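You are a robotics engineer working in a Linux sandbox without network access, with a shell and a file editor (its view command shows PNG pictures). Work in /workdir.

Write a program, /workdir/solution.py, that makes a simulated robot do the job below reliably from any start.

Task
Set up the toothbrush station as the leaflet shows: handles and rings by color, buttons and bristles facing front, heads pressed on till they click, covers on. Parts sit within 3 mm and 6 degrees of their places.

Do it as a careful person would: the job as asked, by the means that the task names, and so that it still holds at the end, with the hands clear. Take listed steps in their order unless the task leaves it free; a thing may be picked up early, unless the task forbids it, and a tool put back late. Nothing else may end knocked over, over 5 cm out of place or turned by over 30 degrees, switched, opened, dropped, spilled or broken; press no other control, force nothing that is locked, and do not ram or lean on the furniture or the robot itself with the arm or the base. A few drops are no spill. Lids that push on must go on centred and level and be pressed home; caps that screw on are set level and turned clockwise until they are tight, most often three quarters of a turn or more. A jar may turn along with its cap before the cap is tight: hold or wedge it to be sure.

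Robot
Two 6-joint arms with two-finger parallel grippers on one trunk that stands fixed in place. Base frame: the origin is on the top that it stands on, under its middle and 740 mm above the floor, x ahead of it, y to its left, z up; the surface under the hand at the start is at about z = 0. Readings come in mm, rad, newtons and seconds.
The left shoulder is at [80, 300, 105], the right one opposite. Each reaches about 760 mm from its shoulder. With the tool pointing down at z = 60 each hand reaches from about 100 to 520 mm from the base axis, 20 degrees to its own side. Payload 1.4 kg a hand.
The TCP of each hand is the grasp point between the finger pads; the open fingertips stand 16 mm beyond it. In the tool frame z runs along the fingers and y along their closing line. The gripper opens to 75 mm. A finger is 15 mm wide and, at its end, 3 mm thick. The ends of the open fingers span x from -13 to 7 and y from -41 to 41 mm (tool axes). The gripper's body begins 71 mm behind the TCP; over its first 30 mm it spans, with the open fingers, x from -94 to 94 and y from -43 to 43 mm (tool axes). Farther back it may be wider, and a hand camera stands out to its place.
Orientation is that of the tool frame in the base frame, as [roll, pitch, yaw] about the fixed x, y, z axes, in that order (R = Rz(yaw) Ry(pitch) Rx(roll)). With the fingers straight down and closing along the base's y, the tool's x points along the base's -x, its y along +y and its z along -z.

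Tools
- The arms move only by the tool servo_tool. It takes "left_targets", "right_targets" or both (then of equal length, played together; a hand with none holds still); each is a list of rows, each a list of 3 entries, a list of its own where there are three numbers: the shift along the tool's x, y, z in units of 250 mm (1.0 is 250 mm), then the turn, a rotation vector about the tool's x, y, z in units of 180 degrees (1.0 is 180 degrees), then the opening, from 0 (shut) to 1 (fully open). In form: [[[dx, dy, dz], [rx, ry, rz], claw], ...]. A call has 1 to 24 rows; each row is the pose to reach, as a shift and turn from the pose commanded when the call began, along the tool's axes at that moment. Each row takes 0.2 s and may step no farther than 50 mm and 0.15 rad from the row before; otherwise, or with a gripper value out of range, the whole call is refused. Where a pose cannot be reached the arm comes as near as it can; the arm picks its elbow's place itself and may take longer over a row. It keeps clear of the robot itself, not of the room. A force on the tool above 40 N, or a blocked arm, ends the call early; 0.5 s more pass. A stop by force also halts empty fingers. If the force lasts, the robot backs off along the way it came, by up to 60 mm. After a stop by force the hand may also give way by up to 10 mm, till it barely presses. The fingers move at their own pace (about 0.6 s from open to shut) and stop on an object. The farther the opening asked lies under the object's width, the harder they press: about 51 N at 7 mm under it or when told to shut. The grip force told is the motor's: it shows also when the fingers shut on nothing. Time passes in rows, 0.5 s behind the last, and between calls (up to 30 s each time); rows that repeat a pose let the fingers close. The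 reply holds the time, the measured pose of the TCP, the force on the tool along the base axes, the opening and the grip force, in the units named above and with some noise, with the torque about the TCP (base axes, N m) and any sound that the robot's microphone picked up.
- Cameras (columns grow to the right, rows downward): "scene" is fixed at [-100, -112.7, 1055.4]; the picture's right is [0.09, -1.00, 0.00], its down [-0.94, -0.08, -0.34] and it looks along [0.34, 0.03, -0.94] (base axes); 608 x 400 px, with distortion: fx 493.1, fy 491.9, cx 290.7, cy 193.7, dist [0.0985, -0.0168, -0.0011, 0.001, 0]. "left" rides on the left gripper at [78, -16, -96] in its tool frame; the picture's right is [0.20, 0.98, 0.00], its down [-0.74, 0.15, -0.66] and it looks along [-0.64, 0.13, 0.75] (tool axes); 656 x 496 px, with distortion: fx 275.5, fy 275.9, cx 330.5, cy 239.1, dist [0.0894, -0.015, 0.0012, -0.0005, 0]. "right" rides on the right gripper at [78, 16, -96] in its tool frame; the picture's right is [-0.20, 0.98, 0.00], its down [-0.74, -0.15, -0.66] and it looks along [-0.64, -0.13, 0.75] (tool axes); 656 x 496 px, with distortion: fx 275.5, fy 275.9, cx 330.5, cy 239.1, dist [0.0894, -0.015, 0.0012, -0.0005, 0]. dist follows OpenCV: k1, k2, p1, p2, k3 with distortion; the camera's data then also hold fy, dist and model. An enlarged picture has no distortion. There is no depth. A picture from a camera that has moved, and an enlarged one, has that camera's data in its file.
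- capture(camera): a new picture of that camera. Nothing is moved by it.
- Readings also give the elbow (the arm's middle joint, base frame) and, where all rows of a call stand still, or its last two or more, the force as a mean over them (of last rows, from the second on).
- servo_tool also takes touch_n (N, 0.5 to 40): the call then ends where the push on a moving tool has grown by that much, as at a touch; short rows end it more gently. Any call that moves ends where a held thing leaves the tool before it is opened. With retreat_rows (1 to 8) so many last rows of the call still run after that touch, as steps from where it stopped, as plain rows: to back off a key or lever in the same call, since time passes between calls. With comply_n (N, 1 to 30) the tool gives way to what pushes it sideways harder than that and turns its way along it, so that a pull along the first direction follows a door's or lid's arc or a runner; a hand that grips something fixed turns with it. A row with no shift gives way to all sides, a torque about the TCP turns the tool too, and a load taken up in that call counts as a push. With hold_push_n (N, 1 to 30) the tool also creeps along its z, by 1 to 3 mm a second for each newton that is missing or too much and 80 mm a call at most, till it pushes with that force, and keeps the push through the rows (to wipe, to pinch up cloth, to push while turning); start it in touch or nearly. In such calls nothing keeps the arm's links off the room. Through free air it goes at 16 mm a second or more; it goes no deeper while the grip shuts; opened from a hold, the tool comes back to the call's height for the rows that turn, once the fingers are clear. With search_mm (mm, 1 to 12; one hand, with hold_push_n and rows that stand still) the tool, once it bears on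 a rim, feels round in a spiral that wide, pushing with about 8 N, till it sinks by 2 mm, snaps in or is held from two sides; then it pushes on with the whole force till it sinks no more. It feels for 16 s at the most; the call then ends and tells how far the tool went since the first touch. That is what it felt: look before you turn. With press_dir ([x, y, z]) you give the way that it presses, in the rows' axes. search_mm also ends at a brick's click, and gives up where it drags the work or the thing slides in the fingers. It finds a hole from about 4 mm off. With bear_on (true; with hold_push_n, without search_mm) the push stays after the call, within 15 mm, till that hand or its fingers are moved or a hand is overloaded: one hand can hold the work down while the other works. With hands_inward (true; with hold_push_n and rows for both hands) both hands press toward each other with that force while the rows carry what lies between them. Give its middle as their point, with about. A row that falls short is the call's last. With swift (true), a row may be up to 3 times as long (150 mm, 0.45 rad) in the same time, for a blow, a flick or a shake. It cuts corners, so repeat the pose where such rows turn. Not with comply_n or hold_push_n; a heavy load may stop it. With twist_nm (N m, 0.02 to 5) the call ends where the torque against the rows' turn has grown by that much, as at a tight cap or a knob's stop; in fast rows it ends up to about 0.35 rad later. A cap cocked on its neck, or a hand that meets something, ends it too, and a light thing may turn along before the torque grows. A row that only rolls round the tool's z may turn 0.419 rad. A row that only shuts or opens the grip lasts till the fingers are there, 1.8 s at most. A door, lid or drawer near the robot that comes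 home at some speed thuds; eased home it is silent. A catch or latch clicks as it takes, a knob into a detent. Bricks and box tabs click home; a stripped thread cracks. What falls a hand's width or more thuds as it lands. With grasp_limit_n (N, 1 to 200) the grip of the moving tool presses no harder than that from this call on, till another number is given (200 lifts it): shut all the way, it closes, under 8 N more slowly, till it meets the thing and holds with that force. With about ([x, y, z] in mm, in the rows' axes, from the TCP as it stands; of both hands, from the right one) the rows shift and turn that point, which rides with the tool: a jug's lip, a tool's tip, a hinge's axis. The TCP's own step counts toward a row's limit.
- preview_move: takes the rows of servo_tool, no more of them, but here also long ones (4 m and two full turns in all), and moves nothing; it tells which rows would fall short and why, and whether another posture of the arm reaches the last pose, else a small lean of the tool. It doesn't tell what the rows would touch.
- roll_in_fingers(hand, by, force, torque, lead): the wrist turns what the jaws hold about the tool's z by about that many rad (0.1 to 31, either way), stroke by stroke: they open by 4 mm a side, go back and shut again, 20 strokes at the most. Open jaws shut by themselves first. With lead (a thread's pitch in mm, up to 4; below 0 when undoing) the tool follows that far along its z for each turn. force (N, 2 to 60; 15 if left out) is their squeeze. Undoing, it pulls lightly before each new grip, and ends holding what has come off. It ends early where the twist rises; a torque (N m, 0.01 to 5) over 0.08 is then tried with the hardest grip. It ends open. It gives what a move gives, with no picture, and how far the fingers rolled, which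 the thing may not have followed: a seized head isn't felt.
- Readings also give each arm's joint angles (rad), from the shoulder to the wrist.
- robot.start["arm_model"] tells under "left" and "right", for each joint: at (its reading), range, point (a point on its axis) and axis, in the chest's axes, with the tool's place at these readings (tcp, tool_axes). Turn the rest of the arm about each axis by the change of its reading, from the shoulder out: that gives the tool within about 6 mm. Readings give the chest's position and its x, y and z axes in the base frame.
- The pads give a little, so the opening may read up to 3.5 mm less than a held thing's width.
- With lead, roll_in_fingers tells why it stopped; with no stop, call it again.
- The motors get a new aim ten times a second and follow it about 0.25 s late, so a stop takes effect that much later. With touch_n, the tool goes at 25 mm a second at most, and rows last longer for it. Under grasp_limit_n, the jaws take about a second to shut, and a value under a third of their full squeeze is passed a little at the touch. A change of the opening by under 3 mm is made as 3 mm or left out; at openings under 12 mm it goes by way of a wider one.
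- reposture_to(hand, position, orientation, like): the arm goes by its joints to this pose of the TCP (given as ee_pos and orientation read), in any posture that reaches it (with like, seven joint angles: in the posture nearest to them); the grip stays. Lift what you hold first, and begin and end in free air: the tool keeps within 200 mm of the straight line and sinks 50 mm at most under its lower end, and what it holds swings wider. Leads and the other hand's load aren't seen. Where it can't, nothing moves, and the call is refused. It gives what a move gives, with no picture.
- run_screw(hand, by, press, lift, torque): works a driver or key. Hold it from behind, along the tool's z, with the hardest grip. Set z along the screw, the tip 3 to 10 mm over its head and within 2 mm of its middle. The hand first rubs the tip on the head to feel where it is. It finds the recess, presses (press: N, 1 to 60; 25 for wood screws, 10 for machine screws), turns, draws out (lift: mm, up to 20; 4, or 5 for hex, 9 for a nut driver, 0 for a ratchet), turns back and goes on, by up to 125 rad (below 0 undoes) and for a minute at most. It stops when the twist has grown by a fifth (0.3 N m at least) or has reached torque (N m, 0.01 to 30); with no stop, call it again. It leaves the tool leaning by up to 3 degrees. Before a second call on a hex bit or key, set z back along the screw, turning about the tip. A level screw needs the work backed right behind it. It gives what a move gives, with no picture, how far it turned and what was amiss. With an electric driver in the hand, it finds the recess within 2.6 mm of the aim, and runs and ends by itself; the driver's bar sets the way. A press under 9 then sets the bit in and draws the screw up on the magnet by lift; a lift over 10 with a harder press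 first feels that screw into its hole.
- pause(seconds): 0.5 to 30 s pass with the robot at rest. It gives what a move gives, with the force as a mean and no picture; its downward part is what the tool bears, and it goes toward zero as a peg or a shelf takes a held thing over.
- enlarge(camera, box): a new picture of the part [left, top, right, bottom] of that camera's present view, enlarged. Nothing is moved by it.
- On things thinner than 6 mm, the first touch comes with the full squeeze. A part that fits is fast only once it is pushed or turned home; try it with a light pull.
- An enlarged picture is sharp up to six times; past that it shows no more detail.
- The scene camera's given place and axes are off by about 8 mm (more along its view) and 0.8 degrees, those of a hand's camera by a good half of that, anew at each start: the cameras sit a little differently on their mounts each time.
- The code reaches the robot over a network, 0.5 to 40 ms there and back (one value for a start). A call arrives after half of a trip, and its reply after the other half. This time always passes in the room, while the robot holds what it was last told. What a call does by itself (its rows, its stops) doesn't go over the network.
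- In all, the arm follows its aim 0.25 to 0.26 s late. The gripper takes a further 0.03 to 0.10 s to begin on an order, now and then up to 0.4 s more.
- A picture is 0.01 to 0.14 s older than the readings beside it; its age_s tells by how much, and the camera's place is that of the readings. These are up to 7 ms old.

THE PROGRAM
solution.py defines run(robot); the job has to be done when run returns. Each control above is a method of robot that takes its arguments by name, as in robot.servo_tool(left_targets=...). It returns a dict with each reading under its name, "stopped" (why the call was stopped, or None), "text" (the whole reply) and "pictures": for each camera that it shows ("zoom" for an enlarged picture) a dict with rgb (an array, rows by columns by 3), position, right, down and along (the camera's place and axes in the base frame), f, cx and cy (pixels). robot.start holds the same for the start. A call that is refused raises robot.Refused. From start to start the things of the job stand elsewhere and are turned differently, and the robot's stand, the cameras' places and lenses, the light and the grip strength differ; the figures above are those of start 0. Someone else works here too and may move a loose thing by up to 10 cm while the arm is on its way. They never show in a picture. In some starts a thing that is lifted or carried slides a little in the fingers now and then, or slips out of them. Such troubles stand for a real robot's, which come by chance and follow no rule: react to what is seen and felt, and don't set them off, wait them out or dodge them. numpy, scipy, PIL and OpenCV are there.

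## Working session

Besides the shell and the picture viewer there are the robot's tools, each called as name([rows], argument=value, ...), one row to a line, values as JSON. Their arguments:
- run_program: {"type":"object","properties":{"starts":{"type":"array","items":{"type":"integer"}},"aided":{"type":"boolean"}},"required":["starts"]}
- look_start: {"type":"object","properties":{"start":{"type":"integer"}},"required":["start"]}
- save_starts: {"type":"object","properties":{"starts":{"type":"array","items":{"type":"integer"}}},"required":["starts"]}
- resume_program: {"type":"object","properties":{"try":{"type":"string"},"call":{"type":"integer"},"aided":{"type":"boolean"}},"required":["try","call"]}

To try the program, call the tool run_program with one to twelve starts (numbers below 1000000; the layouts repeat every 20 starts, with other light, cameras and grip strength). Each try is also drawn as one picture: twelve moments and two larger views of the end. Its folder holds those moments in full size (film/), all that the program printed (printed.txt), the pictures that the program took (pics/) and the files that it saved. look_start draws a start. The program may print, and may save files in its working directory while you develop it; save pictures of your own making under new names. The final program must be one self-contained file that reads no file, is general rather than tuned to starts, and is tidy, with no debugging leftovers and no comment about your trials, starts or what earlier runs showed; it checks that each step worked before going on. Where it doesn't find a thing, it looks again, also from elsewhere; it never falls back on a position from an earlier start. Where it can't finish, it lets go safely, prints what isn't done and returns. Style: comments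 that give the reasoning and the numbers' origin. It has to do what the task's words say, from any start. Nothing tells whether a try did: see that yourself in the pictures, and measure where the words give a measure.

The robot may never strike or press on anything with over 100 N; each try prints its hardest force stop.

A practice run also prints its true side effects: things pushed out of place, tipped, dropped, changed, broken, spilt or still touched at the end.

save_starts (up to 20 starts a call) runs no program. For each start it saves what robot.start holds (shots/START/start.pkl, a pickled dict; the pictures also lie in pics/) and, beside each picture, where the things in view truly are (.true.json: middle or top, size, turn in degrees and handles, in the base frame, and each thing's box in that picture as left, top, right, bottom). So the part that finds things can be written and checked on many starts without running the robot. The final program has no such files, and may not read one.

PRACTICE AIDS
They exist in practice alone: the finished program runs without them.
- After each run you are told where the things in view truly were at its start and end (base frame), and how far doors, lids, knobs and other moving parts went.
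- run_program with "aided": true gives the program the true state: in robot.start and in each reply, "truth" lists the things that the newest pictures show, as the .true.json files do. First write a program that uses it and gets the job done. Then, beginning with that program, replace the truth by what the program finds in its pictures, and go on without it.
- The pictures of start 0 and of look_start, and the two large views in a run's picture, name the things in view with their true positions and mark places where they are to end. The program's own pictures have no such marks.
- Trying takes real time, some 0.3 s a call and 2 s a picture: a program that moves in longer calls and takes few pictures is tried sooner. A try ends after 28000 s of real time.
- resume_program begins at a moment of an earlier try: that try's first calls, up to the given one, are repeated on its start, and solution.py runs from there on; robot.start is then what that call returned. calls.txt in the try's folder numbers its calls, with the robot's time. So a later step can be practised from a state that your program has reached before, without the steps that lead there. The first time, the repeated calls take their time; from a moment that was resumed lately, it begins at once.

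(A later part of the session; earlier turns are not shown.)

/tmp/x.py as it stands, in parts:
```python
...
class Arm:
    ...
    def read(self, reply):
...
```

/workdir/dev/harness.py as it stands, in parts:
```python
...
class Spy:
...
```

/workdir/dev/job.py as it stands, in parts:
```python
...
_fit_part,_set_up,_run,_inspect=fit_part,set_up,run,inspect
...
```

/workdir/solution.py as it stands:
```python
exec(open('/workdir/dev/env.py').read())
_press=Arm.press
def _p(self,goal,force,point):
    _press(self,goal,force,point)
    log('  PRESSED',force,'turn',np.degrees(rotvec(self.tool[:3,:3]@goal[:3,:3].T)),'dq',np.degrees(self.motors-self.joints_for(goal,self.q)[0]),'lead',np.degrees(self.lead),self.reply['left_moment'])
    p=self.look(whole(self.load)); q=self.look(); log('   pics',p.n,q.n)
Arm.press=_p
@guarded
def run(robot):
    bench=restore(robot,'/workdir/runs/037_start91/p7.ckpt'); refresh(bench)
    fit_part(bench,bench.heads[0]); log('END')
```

```bash
cd /workdir && python3 dev/build.py /tmp/x.py; cat src/j_job.py; cat src/a_about.py
```

```text
2485 lines; too long: []
unused globals []


# ----------------------------------------------------------------------------------------------
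# The job
# ----------------------------------------------------------------------------------------------
def put_aside(bench, arm):
    """Leaves whatever an arm holds on its place if it is that far, else on a free one."""
    part = arm.load
    if part is None:
        return
    if engaged(part):
        part.lost = True  # it may sink home by itself
        return let_go(arm, part.spare)
    grip, space = Grip(0, inverse(arm.hold), arm.opening), bench.space(arm, [part])
    for where in free_places(bench, arm, part, arm is bench.right):
        there = best_turn(space, part, where, grip, 45, bench.radial(arm, where[:3, 3]))
        if there:
            return set_down(bench, arm, there.note)
    raise Trouble("there is no free place for the %s" % part.name)


def fit_part(bench, part):
    """Gets a part onto its place, whatever has to be done over again. Returns why it failed, or None."""
    why = None
    for attempt in range(4):
        bench.lenient = attempt >= 2
        try:
            for arm in bench.arms:
                put_aside(bench, arm)
            if attempt:
                bench.park(bench.right)
            if part.lost:
                recover(bench, part)
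            if not sits_right(bench, part):
                (regrip if engaged(part) else fetch)(bench, part)
                seat(bench, part)
                check(bench, part)
            part.seated = True
            return None
        except (Trouble, bench.left.robot.Refused) as trouble:
            part.lost, why = part.lost or isinstance(trouble, Lost), str(trouble)
            log('  TROUBLE',why,getattr(bench.left.robot,'n',0))
    return why


def do_step(bench, parts):
    """Does one step of the leaflet. A part that fails gets another turn after the others, which may
    have been in its way."""
    for _ in range(3):
        reasons = [fit_part(bench, part) for part in parts if not part.seated]
    if any(reasons):
        raise Trouble("; ".join(filter(None, reasons)))


def inspect(bench):
    """Looks over the finished station from its front, and marks what has since left its place."""
    arm, front = bench.left, yaw_of(bench.station.pose) + 90
    bench.park(bench.right)
    # The toothpaste's turn shows only from aslant.
    for parts, height, aslant, tilt in ((bench.covers, 170, 0, 40), (bench.sundries, 45, 30, 25)):
        middle = np.mean([part.place[:3, 3] for part in parts], axis=0) * [1, 1, 0] + height * UP
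        if bench.view(arm, middle, 110, front + aslant, tilt):
            look_round(bench, arm, middle)
            for part in parts:
                part.lost = not shows_on_place(bench, part)
                # From one side only, the measurement itself is up to 2 mm off.
                part.seated = not part.lost and max(offset(part)) < 4.5 and abs(askew(bench, part)) < 5
                log('  inspect',part.name,np.round(offset(part),1),round(askew(bench,part),1),part.seated)


def clear_away(bench):
    """Leaves both hands empty and well away from the station."""
    for arm in bench.arms:
        try:
            put_aside(bench, arm)
            bench.park(arm)
        except (Trouble, arm.robot.Refused) as trouble:
            print("Couldn't clear the %s hand: %s." % (arm.side, trouble))


def run(robot):
    bench = Bench(robot)
    try:
        set_up(bench)
        for _ in range(2):
            for parts in bench.steps:
                do_step(bench, parts)
            inspect(bench)
            if all(part.seated for part in bench.parts):
                break
    except (Trouble, robot.Refused) as trouble:
        print("Stopped: %s." % trouble)
    clear_away(bench)
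    undone = [part.name for part in bench.parts if not part.seated]
    print("Not done: %s." % ", ".join(undone) if undone else "The station is set up.")
"""Sets up the toothbrush station in the leaflet's order: station, handles, rings, heads, covers,
drip insert, tumbler, toothpaste, floss.

The arms are soft and know their own pose only to about a centimetre, while the fits leave a
millimetre. So every part is found, and measured against its place, by laying a model of its
outline on the hand cameras' pictures just before it is touched.

The right arm slides the station till it faces the brush tray, and brings the sundries over. The left
arm fits every part, while the right one lends its camera for a second view. The things' sizes were
measured in enlarged pictures; the hands' come from the robot's data and from their own cameras.
"""
```

```bash
cd /workdir && cat > dev/devbuild.py <<'EOF'
# src/*.py + logging harness -> one self-contained dev solution.py (reads no file; writes log.txt, looks/, *.ckpt)
import glob,ast
text=''.join(open(f).read() for f in sorted(glob.glob('/workdir/src/*.py')))
text+='''
import sys,time,pickle,glob,os
np.set_printoptions(precision=2,suppress=True,linewidth=200)
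def log(*a):
    with open('log.txt','a') as f: print(*a,file=f)
'''
def without(path,names):
    s=open(path).read(); t=ast.parse(s)
    return '\n'.join(ast.get_source_segment(s,n) for n in t.body if getattr(n,'name','') not in names)+'\n'
text+=without('/workdir/dev/harness.py',('restore','rundir','load','looks'))
text+=without('/workdir/dev/job.py',('full','refresh'))
text+='''
@guarded
def run(robot):
    spy=Spy(robot); _run(spy); log('END',spy.n,spy.last.get('clock'))
'''
ast.parse(text); open('/workdir/solution.py','w').write(text)
EOF
python3 dev/devbuild.py && tail -90 solution.py | cut -c1-150 | grep -n "open(" ; cat dev/dry.py | head -80; (cd /tmp && timeout 500 python3 /workdir/dev/dry.py 037_start46 2>&1 | tail -20)
```

```text
13:    with open('log.txt','a') as f: print(*a,file=f)
34:    with open(f'{name}.ckpt','wb') as f: Pk(f).dump((spy.n,bench))
48:        pickle.dump((d,p.pose,self.tool,self.opening,self.white,self.side,spy.last.get('truth')),open(f'looks/{spy.n:04d}.pkl','wb'))
# geometry-only dry run from a setup checkpoint: dry.py ckpt[:seed] ...   (seed>0 shuffles loose parts like "someone else")
exec(open('/workdir/dev/env.py').read())
import re
LOG=[]
def log(*a): LOG.append(' '.join(map(str,a)))
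def checkpoint(*a): pass
def report(*a): pass
def _send(self,*a,**k): return None
def _set(self,q):
    self.q=self.motors=np.array(q); self.posted=False
    if self.load is not None: self.load.pose=self.tool@self.hold
def _follow(self,path,**k):
    if self.load is None: self.opening=self.claw*75
    fine=len(path)>0 and sys._getframe(1).f_code.co_name=='move'
    ign=[] if not fine or CUR[0] is None else B.touching(CUR[0])
    sp=B.space(self,ign); line=[self.q]+list(path); g=[sp.clearance(a+(b-a)*t,self.opening) for a,b in zip(line,line[1:]) for t in (.5,1)]
    if min(g)<(-1 if fine else 3): NOTE.append(f"{self.side[0]} {sys._getframe(2).f_code.co_name}<{sys._getframe(3).f_code.co_name} gap {min(g):.0f}")
    _set(self,path[-1])
def _nudge(self,goal,point=None,learn=True): _set(self,self.joints_for(goal,self.q)[0])
def _grip(self,opening,**k):
    self.claw=opening/75
    if opening: self.load=None; self.opening=min(75,opening)
    else: self.opening=sys._getframe(1).f_locals['grip'].width-1
Arm.follow=_follow; Arm.nudge=_nudge; Arm.grip=_grip; Arm.relax=lambda s:None
Arm.press=lambda s,goal,f,p:(_nudge(s,hand_for(s,0)),setattr(s,'snapped',s.load.snaps))
def examine(*a): return 0.9
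def look_round(*a): return None
def check_neighbours(*a): pass
def measure(b,part,*a):
    if b.left.load is not part: part.pose=part.place
    return .9,.9
def watch(bench,part,working):
    if not post(bench,part,working):
        NOTE.append('no post')
        if os.environ.get('V'):
            import pickle as P
            class Pk(P.Pickler):
                def persistent_id(s,o): return ('cls',o.__name__) if isinstance(o,type) and globals().get(o.__name__) is o else None
            spy=bench.left.robot
            for a in bench.arms: a.robot=None
            Pk(open(f'/workdir/runs/nopost_{name[-1]}.ckpt','wb')).dump((0,bench))
            for a in bench.arms: a.robot=spy
    return True
def search(bench,part): part.lost=False; NOTE.append('search')
_travel=Bench.travel
def blockers(sp,q,op):
    g=sp.gaps(q,op); i=g.argmin(); return round(g[i],1),(sp.middles[i].round() if i<len(sp.solids) else ['own','camera','table'][i-len(sp.solids)])
def travel(self,arm,goal,opening=None,yielding=False):
    try: _travel(self,arm,goal,opening,yielding)
    except Trouble:
        sp=self.space(arm); q,m=sp.comfortable(goal)
        if os.environ.get('V'): print('  NOWAY',arm.side,sys._getframe(1).f_code.co_name,arm.load and arm.load.name,'from',arm.tool[:3,3],np.round(attitude_of(arm.tool)),arm.q,blockers(sp,arm.q,arm.opening),'to',goal[:3,3],np.round(attitude_of(goal)),q,m,blockers(sp,q,arm.opening),'other',self.other(arm).tool[:3,3])
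        raise
Bench.travel=travel
_grasp=grasp
def grasp(bench,arm,part,grip):
    try: _grasp(bench,arm,part,grip)
    except Trouble as e:
        if os.environ.get('V') and 'side' in str(e):
            sp=bench.space(arm,[part])
            for h in (0,20):
                q,m=sp.comfortable(shifted(part.pose@grip.pose,h*UP)); print('  SIDE',part.pose[:3,3],attitude_of(part.pose@grip.pose),m,blockers(sp,q,grip.width+10),bench.other(arm).tool[:3,3])
        raise
def relayout(B,s,rng):
    import json
    T={}
    for f in glob.glob(f'/workdir/shots/{s}/**/*.true.json',recursive=True):
        d=json.load(open(f)); d=d if isinstance(d,list) else d.get('things',d)
        for t in d: T.setdefault(t['name'],t)
    x,y={2:(403,95),5:(403,240),6:(403,240),11:(353,190),17:(353,190),13:(353,290)}.get(s,(403,190))
    new=upright(np.array([x,y,0])+rng.normal(size=3)*[4,4,0],-90); D=new@inverse(B.tray.pose); B.tray.pose=new; B.zones['bins'].pose=new
    for p in B.parts[:16]:
        if p.pose is not None: p.pose=D@p.pose
    off=rng.normal(size=3)*[4,4,0]
    for p,n in zip(B.sundries,('drip insert','rinsing tumbler','travel toothpaste','floss pot')):
        t=T.get(n,{'centre':[270,-282],'yaw':-83}); p.pose=upright(np.array([*t['centre'][:2],4])+off,t['yaw'])
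    for a in B.arms: a.q=a.joints_for(PARKS[a.side])[0]
FROM=int(os.environ.get('FROM',0))
for arg in sys.argv[1:]:
    name,seed=(arg+':0').split(':')[:2]; B=ckpt(name+'/setup'); refresh(B); rng=np.random.default_rng(int(seed)); CUR=[None]; t0=time.time(); out=[]
== 037_start46 20 125s | cover pink: l-hop ; cover green: l-hop ; cover orange: l-hop ; drip insert: r-hop
```

```bash
cd /workdir && cat src/i_moves.py
```

```text
# ----------------------------------------------------------------------------------------------
# Taking a part
# ----------------------------------------------------------------------------------------------
SPARE = 10.0  # mm by which the fingers open wider than the part, at the least


def best_turn(space, part, where, grip, rise, facing, spare=SPARE):
    """The best way to have a grip on a part at a pose, or at one that looks the same, and rise mm over it."""
    options = []
    for alike in part.alike(where):
        T = alike @ grip.pose
        azimuth = attitude_of(T)[0]
        off = abs(wrap(azimuth - facing))
        if off < 125:
            failures = sum(gap(T, failed)[0] < 25 and abs(wrap(azimuth - attitude_of(failed)[0])) < 25
                           for failed in space.arm.shunned)
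            cost = off / 120 + failures + space.blindness(shifted(T, 14 * UP), carry(T, FINGERTIP))
            options.append((cost, [T, shifted(T, rise * UP)], alike))
    return space.best(options, grip.width + spare, space.leeway)


def fitting_grips(bench, part):
    """The grips with which the left hand can seat a part, each with its best choice of the seat's turn."""
    space, facing = bench.space(bench.left, bench.touching(part), alone=True), yaw_of(bench.station.pose) + 90
    choices = [(grip, best_turn(space, part, part.place, grip, part.entries[0] + 20, facing, part.spare))
               for grip in part.grips() if grip.cost < 1.2]
    return [(grip, choice) for grip, choice in choices if choice]


def plan(bench, part, where, grips):
    """The best of the fitting grips for a part that stands at a pose: (mark, grip, pose, place), or None."""
    space, facing = bench.space(bench.left, [part], alone=True), bench.radial(bench.left, where[:3, 3])
    best = None
    for grip, there in sorted(grips, key=lambda entry: entry[0].cost - entry[1].mark):
        if best is None or 2 + there.mark - grip.cost > best[0]:
            here = best_turn(space, part, where, grip, part.lift(grip), facing)
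            if here and (best is None or here.mark + there.mark - grip.cost > best[0]):
                best = here.mark + there.mark - grip.cost, grip, here.note, there.note
    return best


def grasp(bench, arm, part, grip):
    """Comes down on a part, looking twice on the way in case it has been moved, and shuts the fingers."""
    def over(height):
        return shifted(upright(part.pose[:3, 3], yaw_of(part.pose)) @ grip.pose, height * UP)

    arm.shunned.append(over(0))
    bench.travel(arm, over(part.lift(grip)), grip.width + SPARE)
    check_neighbours(bench, arm, part)
    if examine(bench, arm, part, 7) < bench.standard - 0.1:
        raise Lost("the %s isn't where it was" % part.name)
    # The fingers open as wide as the neighbours let them.
    space, top = bench.space(arm, bench.touching(part) if engaged(part) else [part]), arm.tool
    opening = next((grip.width + spare for spare, least in ((18, 6), (14, 4), (SPARE, 1))
                    if space.best([(0, [over(0), over(20)])], grip.width + spare, least)), None)
    if opening is None:
        raise Trouble("the %s can't be reached from this side" % part.name)
    arm.move(over(part.lift(grip) - 5), step=12, opening=opening)
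    arm.settle(over(part.lift(grip) - 5), within=1.5, tries=2)
    # Slowly, for the soft wrist joints trail the others, which bends a fast stroke sideways.
    if arm.move(over(14), step=4) or examine(bench, arm, part, 3) < bench.standard:
        arm.move(top, step=18)
        raise Lost("the %s isn't where it was" % part.name)
    arm.move(over(0), step=5)
    arm.settle(over(0), within=0.9, tries=2)
    arm.grip(0, grasp_limit_n=part.squeeze)
    log('  gripped',round(arm.opening,1),over(0)[:3,3]-arm.tool[:3,3],attitude_of(arm.tool),opening)
    # The pads give by up to 3.5 mm.
    if not -4 < arm.opening - grip.width < 2:
        arm.grip(opening)
        arm.move(top, step=18)
        raise Lost("the fingers missed the %s" % part.name)
    arm.shunned.pop()
    # The fingers centre it between them.
    arm.load, arm.hold = part, inverse(arm.tool) @ part.pose
    arm.hold[1, 3] = inverse(grip.pose)[1, 3]


def let_go(arm, spare):
    """Opens the fingers by so many mm and draws them away."""
    arm.relax()
    arm.grip(arm.opening + 1 + spare)
    # Out of the insert's pockets the way is straight up.
    first, back = shifted(arm.tool, 12 * UP), unit(UP - arm.tool[:3, 2])
    arm.move(first, shifted(first, 45 * back), step=9)


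def take(bench, arm, part, grip):
    """Grasps a part and lifts it 42 mm. If it slides in the fingers, the hand goes on by as much."""
    grasp(bench, arm, part, grip)
    ground = part.pose[2, 3]
    for _ in range(3):
        arm.move(shifted(arm.tool, (ground + 42 - part.pose[2, 3]) * UP), step=9)
        examine(bench, arm, part, 3)
        if part.pose[2, 3] > ground + 35:
            return
        # Still in its collar or on its peg, it is held by too little of its top.
        if part.pose[2, 3] < ground + 12:
            arm.move(shifted(arm.tool, (ground - part.pose[2, 3]) * UP), step=6)
            let_go(arm, 14)
            raise Lost("the %s slid through the fingers" % part.name)


def set_down(bench, arm, where):
    """Stands the held part at a pose."""
    part = arm.load
    bench.travel(arm, shifted(where @ inverse(arm.hold), 45 * UP))
    look_round(bench, arm, where[:3, 3])
    examine(bench, arm, part, 3)
    goal = where @ inverse(arm.hold)
    arm.move(shifted(goal, 5 * UP), step=12)
    arm.settle(shifted(goal, 4 * UP), arm.hold[:3, 3], 1.5, 1)
    # The arm's heights are 2 mm uncertain; that much too deep presses with 1 N.
    arm.nudge(shifted(goal, -2.5 * UP), arm.hold[:3, 3], learn=False)
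    let_go(arm, 14)
    part.pose = upright([*part.pose[:2, 3], where[2, 3]], yaw_of(part.pose))


def free_places(bench, arm, part, behind):
    """Poses at which a part could stand for a while, the handiest for this arm and the left one first.

    They lie in front of the row of brushes or beside it; behind lets them be on its far side too."""
    others = bench.space(bench.left, [part], alone=True)
    points = skin(part.pieces, 9)
    row = carry(bench.station.pose, ROW_MIDDLE)[1]
    spots = [np.array([x, y, 0.0]) for x in range(215, 520, 22) for y in row + 22 * np.arange(-6 * behind, 19)]
    # 280 mm from its shoulder an arm has the most ways to grip.
    spots.sort(key=lambda spot: sum((np.linalg.norm(spot - each.chain.base) - 280) ** 2 for each in (arm, bench.left))
               + (spot[0] - 320) ** 2)
    for spot in spots:
        if max(np.linalg.norm(spot - each.chain.base) for each in (arm, bench.left)) > 560:
            continue
        for yaw in range(0, part.period, 30):
            where = upright(spot + bench.on_tray(spot) * TRAY_FLOOR * UP, yaw)
            # The sundries' tray begins some 260 mm behind the row of brushes.
            if carry(where, points)[:, 1].min() > row - 200 and others.gap_to(carry(where, points)) > 12:
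                yield where


def pickings(bench, arm, part, where):
    """The ways in which an arm can take a part that stands at a pose, the best first: (mark, grip, pose)."""
    space, facing = bench.space(arm, [part], alone=True), bench.radial(arm, where[:3, 3])
    picks = [(grip, best_turn(space, part, where, grip, part.lift(grip), facing)) for grip in part.grips()]
    return sorted(((here.mark - grip.cost, grip, here.note) for grip, here in picks if here), key=lambda way: -way[0])


def restage(bench, arm, part, onward, behind):
    """Has an arm stand a part on a free place from which there is a way onward. False if it can't.

    onward gives for a pose a tuple that begins with a mark, or nothing."""
    picks, ways = pickings(bench, arm, part, part.pose), []
    if not picks:
        return False
    if arm is bench.right:
        bench.park(bench.left)
    space = bench.space(arm, [part], alone=arm is bench.left)
    for where in free_places(bench, arm, part, behind):
        facing = bench.radial(arm, where[:3, 3])
        puts = ((pick, best_turn(space, part, where, pick[1], 45, facing)) for pick in picks)
        pick, there = next((put for put in puts if put[1]), (None, None))
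        further = there and onward(where)
        if further:
            ways.append((pick[0] + there.mark + further[0], *pick[1:], there.note))
            if len(ways) == 12:
                break
    if ways:
        _, grip, part.pose, where = max(ways, key=lambda way: way[0])
        log('  restage',arm.side,part.name,round(_,1),attitude_of(grip.pose),where[:3,3],yaw_of(where))
        bench.make_way(arm)
        take(bench, arm, part, grip)
        set_down(bench, arm, where)
    return bool(ways)


def fetch(bench, part):
    """Gets a part into the left hand, with a grip that can seat it."""
    grips = fitting_grips(bench, part)
    if not grips:
        raise Trouble("the place of the %s is out of reach" % part.name)

    def to_seat(where):
        return plan(bench, part, where, grips)

    def to_left(where):
        return next(iter(pickings(bench, bench.left, part, where)), None)

    def to_right(where):
        return next(iter(pickings(bench, bench.right, part, where)), None)

    # Heads are all alike, and so are covers: the one that is easiest to take will do.
    twins = [other for other in bench.parts if type(other) is type(part) and other.paint == part.paint
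             and not other.seated and not other.lost]
    twin = max(twins, key=lambda other: (plan(bench, other, other.pose, grips) or [-9 - (other is not part)])[0])
    part.pose, twin.pose = twin.pose, part.pose
    hops = ((bench.left, to_seat, False), (bench.right, to_seat, False), (bench.right, to_left, False),
            (bench.right, to_right, True))
    for hop in range(4):
        chosen = to_seat(part.pose)
        if chosen:
            break
        if hop == 3 or not any(restage(bench, arm, part, *way) for arm, *way in hops):
            raise Lost("the %s can't be gripped where it stands" % part.name)
    _, grip, part.pose, place = chosen
    log('  plan',round(chosen[0],2),attitude_of(grip.pose),attitude_of(place@grip.pose))
    part.seat = inverse(part.carrier.pose) @ place
    bench.make_way(bench.left)
    take(bench, bench.left, part, grip)


# ----------------------------------------------------------------------------------------------
# Seating a part. The left hand holds it, and the right one lends its camera.
# ----------------------------------------------------------------------------------------------
def underlay(bench, part):
    """What shows where a part's place is."""
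    return [part.carrier] if part in bench.sundries else bench.stack(part) or [bench.station]


def post(bench, part, working):
    """Takes the right camera to where it sees a part's way onto its place aslant to the left hand's
    pose working. False if there is no such spot."""
    arm = bench.right
    points = carry(part.place, np.outer([part.entries[-1] - 12, part.entries[0] + 15], UP))
    middle = points.mean(0)
    way = np.vstack([cube(point, np.array([16, 16, 8])) for point in np.linspace(*points, 4)])
    hand = fingers_at(working, 45) + [Thing(PALM + [CAMERAS["left"]], working)]
    blockers = [other for other in bench.parts if other.seated and other not in bench.stack(part)]
    facing = attitude_of(working)[0]

    def serves(T):
        lens = copy.copy(arm.lens)
        lens.pose, lens.hand = T @ arm.mount, fingers_at(T, 75) + [Thing(PALM, T)]
        sight = middle - lens.eye
        aslant = abs(wrap(np.degrees(np.arctan2(sight[1], sight[0])) - facing, 180))
        return (aslant > 28 and np.linalg.norm(sight) < 380 and lens.shows(lens.project(points), 40).all()
                and all(gap(T, failed)[0] > 50 for failed in arm.shunned)
                and not lens.hidden(way, []).any()
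                and not lens.hidden(cube(middle, np.array([6, 6, 12])), blockers).any())

    def options(*choices):
        for aslant, rise, distance, turn, tilt in itertools.product(*choices, (20, 32, 44, 56)):
            azimuth = facing + 180 + aslant
            eye = middle + distance * (np.sin(np.radians(rise)) * UP - np.cos(np.radians(rise)) * heading(azimuth))
            T = hand_pose(eye, azimuth + turn, tilt) @ pose(-arm.mount[:3, 3])
            if abs(wrap(azimuth + turn - bench.radial(arm, T[:3, 3]))) < 120 and serves(T):
                yield np.abs([abs(aslant) - 45, distance - 260, rise - 22, turn]) @ [0.025, 0.005, 0.02, 0.004], [T]

    arm.correction = np.eye(4)
    space = bench.space(arm, extra=hand + [Thing(PALM, shifted(working, 45 * UP))])
    if serves(arm.tool) and space.clearance(arm.q, 75) > 15:
        return True
    usual = (45, -45, 35, -35, 55, -55), (4, 13, 22, 32), (220, 260, 300, 340), (0, -25, 25)
    cramped = (35, -35, 50, -50, 65, -65, 80, -80), (0, 9, 18, 30, 45), (190, 230, 280, 340), (0, -25, 25, -45, 45)
    for _ in range(3):
        tiers = (space.best(options(*choices), 75, least) for choices, least in ((usual, 15), (cramped, 12), (usual, 9)))
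        choice = next(filter(None, tiers), None)
        log('  post',choice and (round(choice.mark,2),choice.poses[0][:3,3],attitude_of(choice.poses[0])))
        if not choice:
            break
        with contextlib.suppress(Blocked):
            bench.travel(arm, choice.poses[0], 75)
            return True
        arm.shunned.append(choice.poses[0])
    bench.park(arm)
    return False


def watch(bench, part, working):
    """Posts the right camera, if it can be, and lays its picture on what lies under a part's place.
    False if that isn't where it was."""
    arm, under = bench.right, underlay(bench, part)
    if not post(bench, part, working):
        return True
    middle = carry(part.place, part.entries[-1] * UP)
    look_round(bench, arm, middle)
    picture = arm.look(np.vstack([cube(middle - 20 * UP, 45), carry(part.place, part.view(0))]))
    fit([(picture, thing) for thing in under], [Freedom([picture] + picture.hand, 4, 0.4, middle)], narrowing(5),
        bench.things)
    arm.posted = max(picture.support(thing, bench.things)[0] for thing in under) > 0.45
    log('  watch',picture.eye-(arm.tool@arm.mount)[:3,3],round(max(picture.support(thing, bench.things)[0] for thing in under),2),picture.n)
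    if arm.posted:
        arm.correct(picture)
    else:
        arm.shunned.append(arm.tool)
    return arm.posted


def measure(bench, part, points, doubt, loose):
    """Finds a part and what lies under it in enlarged pictures of the points, and corrects the arms by that.

    Each arm may be doubt mm off, and the part loose mm. Returns the part's best support, and the least
    that it or its underlay has in any picture."""
    left, right = bench.arms
    arms = [left, right] if right.posted else [left]
    pictures = [arm.look(points) for arm in arms]
    stack, under, middle = bench.stack(part), underlay(bench, part), points.mean(0)
    groups = [[picture] + picture.hand + [part] * (arm.load is part) for arm, picture in zip(arms, pictures)]
    if right.posted:
        pictures[1].hand += pictures[0].hand
    movers = sum(groups, stack + [part])
    begun, trials = poses_of(movers), []

    def pooled(picture, things):
        shares, counts = np.array([picture.support(thing, bench.things) for thing in things]).T
        return shares @ counts / counts.sum() if counts.sum() >= 20 else np.nan

    # A fit that has settled on wrong edges is begun again with a wider search, and at last without the right camera.
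    for doubt, loose, used in ((doubt, loose, 2), (9, loose, 2), (4, 9, 2), (doubt, loose, 1), (9, loose, 1)):
        put_back(begun)
        freedoms = [in_fingers(left, part, loose) if left.load is part
                    else Freedom(part, loose, (loose, loose, 2 * loose))]
        freedoms += [Freedom(group, doubt, 0.4, middle) for group in groups]
        if stack:
            # A handle has 2 degrees of play in its socket.
            freedoms.append(Freedom(stack, 0.3, (1, 1, 2), stack[0].pose[:3, 3]))
        fit([(picture, thing) for picture in pictures[:used] for thing in [part] + under], freedoms,
            narrowing(max(doubt, loose)), bench.things)
        shares = np.array([[pooled(picture, things) for picture in pictures[:used]] for things in ([part], under)])
        seen, worst = np.nan_to_num(shares).max(1), np.nan_to_num(shares, nan=1).min()
        trials.append((min(worst, seen.min()) * (1 if used == 2 else 0.7), seen[0], used, poses_of(movers)))
        off = inverse(part.place) @ part.pose  # LOG
        log('  measure',off[:3,3],np.degrees(rotvec(off[:3,:3])),'moved',*[f.moved[:3].round(1) for f in freedoms],np.round(shares,2).tolist(),pictures[0].n)
        if trials[-1][0] > 0.55:
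            break
    worst, seen, used, poses = max(trials, key=first)
    put_back(poses if seen > 0.4 else begun)
    if left.load is part:
        left.hold = left.mount @ inverse(pictures[0].pose) @ part.pose
    for arm, picture in zip(arms, pictures):
        arm.correct(picture)
    if used < len(arms) and worst > 0.45:
        right.posted = False
        right.shunned.append(right.tool)
    return seen, worst


def offset(part):
    """How far a part's foot is beside its place and over it."""
    foot = carry(inverse(part.place), part.pose[:3, 3])
    return np.linalg.norm(foot[:2]), foot[2]


def astray(part, aim):
    """The farthest that a corner of a part's foot is beside where it belongs, shifted by aim."""
    error, foot = inverse(shifted(part.place, aim)) @ part.pose, part.pieces[0].corners
    foot = np.zeros((1, 3)) if part.round else foot[foot[:, 2] == 0]
    return np.linalg.norm((carry(error, foot) - foot)[:, :2], axis=1).max()


def engaged(part):
    """Whether a part is on or in its place, if not yet home."""
    beside, over = offset(part)
    return beside < 8 and -8 < over < part.entries[0] + 1.5


def hand_for(arm, height):
    """The hand's pose that has its part so high over its place."""
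    return arm.load.place @ pose(height * UP) @ inverse(arm.hold)


def draw_off(arm):
    """Lifts the held part straight up, clear of its place."""
    arm.move(shifted(arm.tool, max(arm.load.entries[0] + 18 - offset(arm.load)[1], 0) * UP), step=8)


def bring(bench, part):
    """Carries the held part over its place."""
    arm = bench.left
    for _ in range(3):
        if watch(bench, part, hand_for(arm, 0)):
            bench.travel(arm, hand_for(arm, part.entries[0] + 18))
            look_round(bench, arm, part.place[:3, 3])
            examine(bench, arm, part, 3)
            place = carry(part.place, part.view(part.entries[0] - 10))
            if measure(bench, part, np.vstack([place, extent(part.pieces, part.pose, 4)]), 3, 2)[1] > 0.45:
                return
            arm.move(shifted(arm.tool, 25 * UP))
        bench.locate_station(bench.right)
        fetch_station_back(bench)
    raise Trouble("the place of the %s can't be made out" % part.name)


def thread(bench, part, entry):
    """Centres the held part 3 mm over an entry and lowers it past that. False if it keeps catching."""
    arm, points = bench.left, carry(part.place, part.view(entry))
    inward = unit((arm.chain.base - part.place[:3, 3]) * [1, 1, 0])
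    slack = part.slack if entry == part.entries[-1] else 1.5
    # Friction holds a part that has caught on a rim, so it is lifted and aimed anew. The later aims cover
    # what the measurement may be off.
    for near, aside in ((0, 0), (0, 0), (0.7, 0), (-0.6, 0), (1.5, 0), (0, 0.7), (0, -0.7), (2.3, 0), (-1.4, 0)):
        aim = (part.near + near) * inward + aside * np.cross(UP, inward)
        for _ in range(5):
            arm.settle(shifted(hand_for(arm, entry + 3), aim), arm.hold[:3, 3], 0.8 * slack)
            if measure(bench, part, points, 1.5, 0.7)[1] < 0.4:
                return False
            if astray(part, aim) < slack and offset(part)[1] < entry + 6:
                break
        # 6 mm of lead press with 3 N.
        arm.nudge(shifted(hand_for(arm, entry - 6), aim), arm.hold[:3, 3], learn=False)
        log('  thread',entry,near,aside,np.round(offset(part),1),arm.force)
        if offset(part)[1] < entry - 3:
            return True
        measure(bench, part, points, 1.5, 1)
    return False


def push_home(bench, part):
    """Lowers the threaded part and presses it, harder each time that it stops short of a snap."""
    arm, forces = bench.left, list(part.pushes)
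    arm.snapped = part.snapped and is_home(part)
    if not part.snaps:
        arm.move(hand_for(arm, 1), step=5, force=np.zeros(3))
    while forces and not arm.snapped:
        height = offset(part)[1]
        arm.press(hand_for(arm, max(height - 3, -1)), forces[0], arm.hold[:3, 3])
        log('  press',forces[0],carry(inverse(part.place),part.pose[:3,3]),arm.force,round(arm.opening,1),arm.snapped)
        if not 2 < offset(part)[1] < height - 2:
            forces.pop(0)
    part.snapped |= arm.snapped and part.snaps
    arm.relax()


def askew(bench, part):
    """Degrees by which a part is turned from the way the station faces.

    A head can snap on a few degrees askew, and then turns only with its handle: the two share that error."""
    pair = [part, part.carrier if part.snaps else part]
    return 0.0 if part.round else np.mean([wrap(yaw_of(each.pose) - yaw_of(bench.station.pose), part.period)
                                           for each in pair])


def is_home(part):
    """The task's 3 mm, less what the measurement may be off."""
    beside, over = offset(part)
    return beside < 2.3 and over < 1.8 and lean_of(inverse(part.place) @ part.pose) < part.level


def square_up(bench, part):
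    """Turns the seated part, still held, till it faces the way the station does."""
    arm = bench.left
    for _ in range(3):
        log('  askew',round(askew(bench, part),1))
        if abs(askew(bench, part)) < 1.5:
            return
        turn = pose(part.pose[:3, 3]) @ upright((0, 0, 0), -askew(bench, part)) @ pose(-part.pose[:3, 3])
        before = yaw_of(part.pose)
        arm.move(turn @ arm.tool, step=4, force=-2 * UP, point=arm.hold[:3, 3])
        for other in bench.stack(part) * part.snaps:
            other.pose = other.pose @ upright((0, 0, 0), yaw_of(part.pose) - before)
        measure(bench, part, whole(part), 1.5, 1)


def sits_right(bench, part):
    return is_home(part) and abs(askew(bench, part)) < part.straight


def whole(part):
    return np.vstack([extent(part.pieces, part.pose, 8), carry(part.place, part.view(0))])


def seat(bench, part):
    """Fits the held part on its place and lets it go."""
    arm = bench.left
    for attempt in range(3):
        if not engaged(part):
            bring(bench, part)
        if all(thread(bench, part, entry) for entry in part.entries
               if offset(part)[1] > entry - 3 or (attempt and entry == part.entries[-1] and not part.snaps)):
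            push_home(bench, part)
            measure(bench, part, whole(part), 1.5, 2)
            if part.snapped or is_home(part):  # drawn off, a head that has snapped on would bring its handle along
                square_up(bench, part)
                let_go(arm, part.spare)
                return
        else:
            draw_off(arm)
    draw_off(arm)
    raise Trouble("the %s doesn't go onto its place" % part.name)


def regrip(bench, part):
    """Takes hold again of a part that is on its place but not right."""
    grips = fitting_grips(bench, part)
    if not grips:
        raise Trouble("the place of the %s is out of reach" % part.name)
    grip, there = max(grips, key=lambda entry: entry[1].mark - entry[0].cost)
    part.seat = inverse(part.carrier.pose) @ there.note
    part.pose = min(part.alike(part.pose), key=lambda where: gap(where, part.place)[1])
    watch(bench, part, part.pose @ grip.pose)
    grasp(bench, bench.left, part, grip)


def shows_on_place(bench, part):
    """Measures a part that has been let go on its place: from where the left hand is, and if need be
    from the sides. False if it isn't there."""
    def trial(where, doubt):
        part.pose = where
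        return measure(bench, part, whole(part), doubt, doubt)[0], poses_of(bench.things)

    arm, middle = bench.left, carry(part.place, part.height / 2 * UP)
    share, poses = trial(part.pose, 2)
    # From the front a turn either way widens the outline alike, so a fit that begins unturned stays so.
    for twist in (0,) if part.round else (0, -9, 9):
        if share < 0.85:
            rival = trial(part.place @ upright((0, 0, 0), twist), 2)
            share, poses = rival if rival[0] > share + 0.1 else (share, poses)
    for turn in (None, -30, 30, 0):
        if share <= 0.5:
            if turn is not None and bench.view(arm, middle, 60, yaw_of(bench.station.pose) + 90 + turn, 40):
                look_round(bench, arm, middle)
            share, poses = trial(part.place, 4)
    put_back(poses)
    return share > 0.5


def check(bench, part):
    """Looks whether a part that has been let go sits right."""
    if not shows_on_place(bench, part):
        raise Lost("the %s has left its place" % part.name)
    if not sits_right(bench, part):
        raise Trouble("the %s doesn't sit right" % part.name)


def recover(bench, part):
    """Finds a lost part: on its place if it was last seen there, or else on the table."""
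    there = part.pose is not None and offset(part)[0] < 30 and shows_on_place(bench, part)
    if not there:
        search(bench, part)
    part.lost = False
```

```bash
cd /workdir && cp -r src bak/src_run039 && python3 -c "
ns={}
exec(compile(open('solution.py').read(),'s','exec'),ns); print(ns['run'], ns['_run'])"
```

```text
<function guarded.<locals>.run at 0x7f0da514b880> <function run at 0x7f0da514af20>
```

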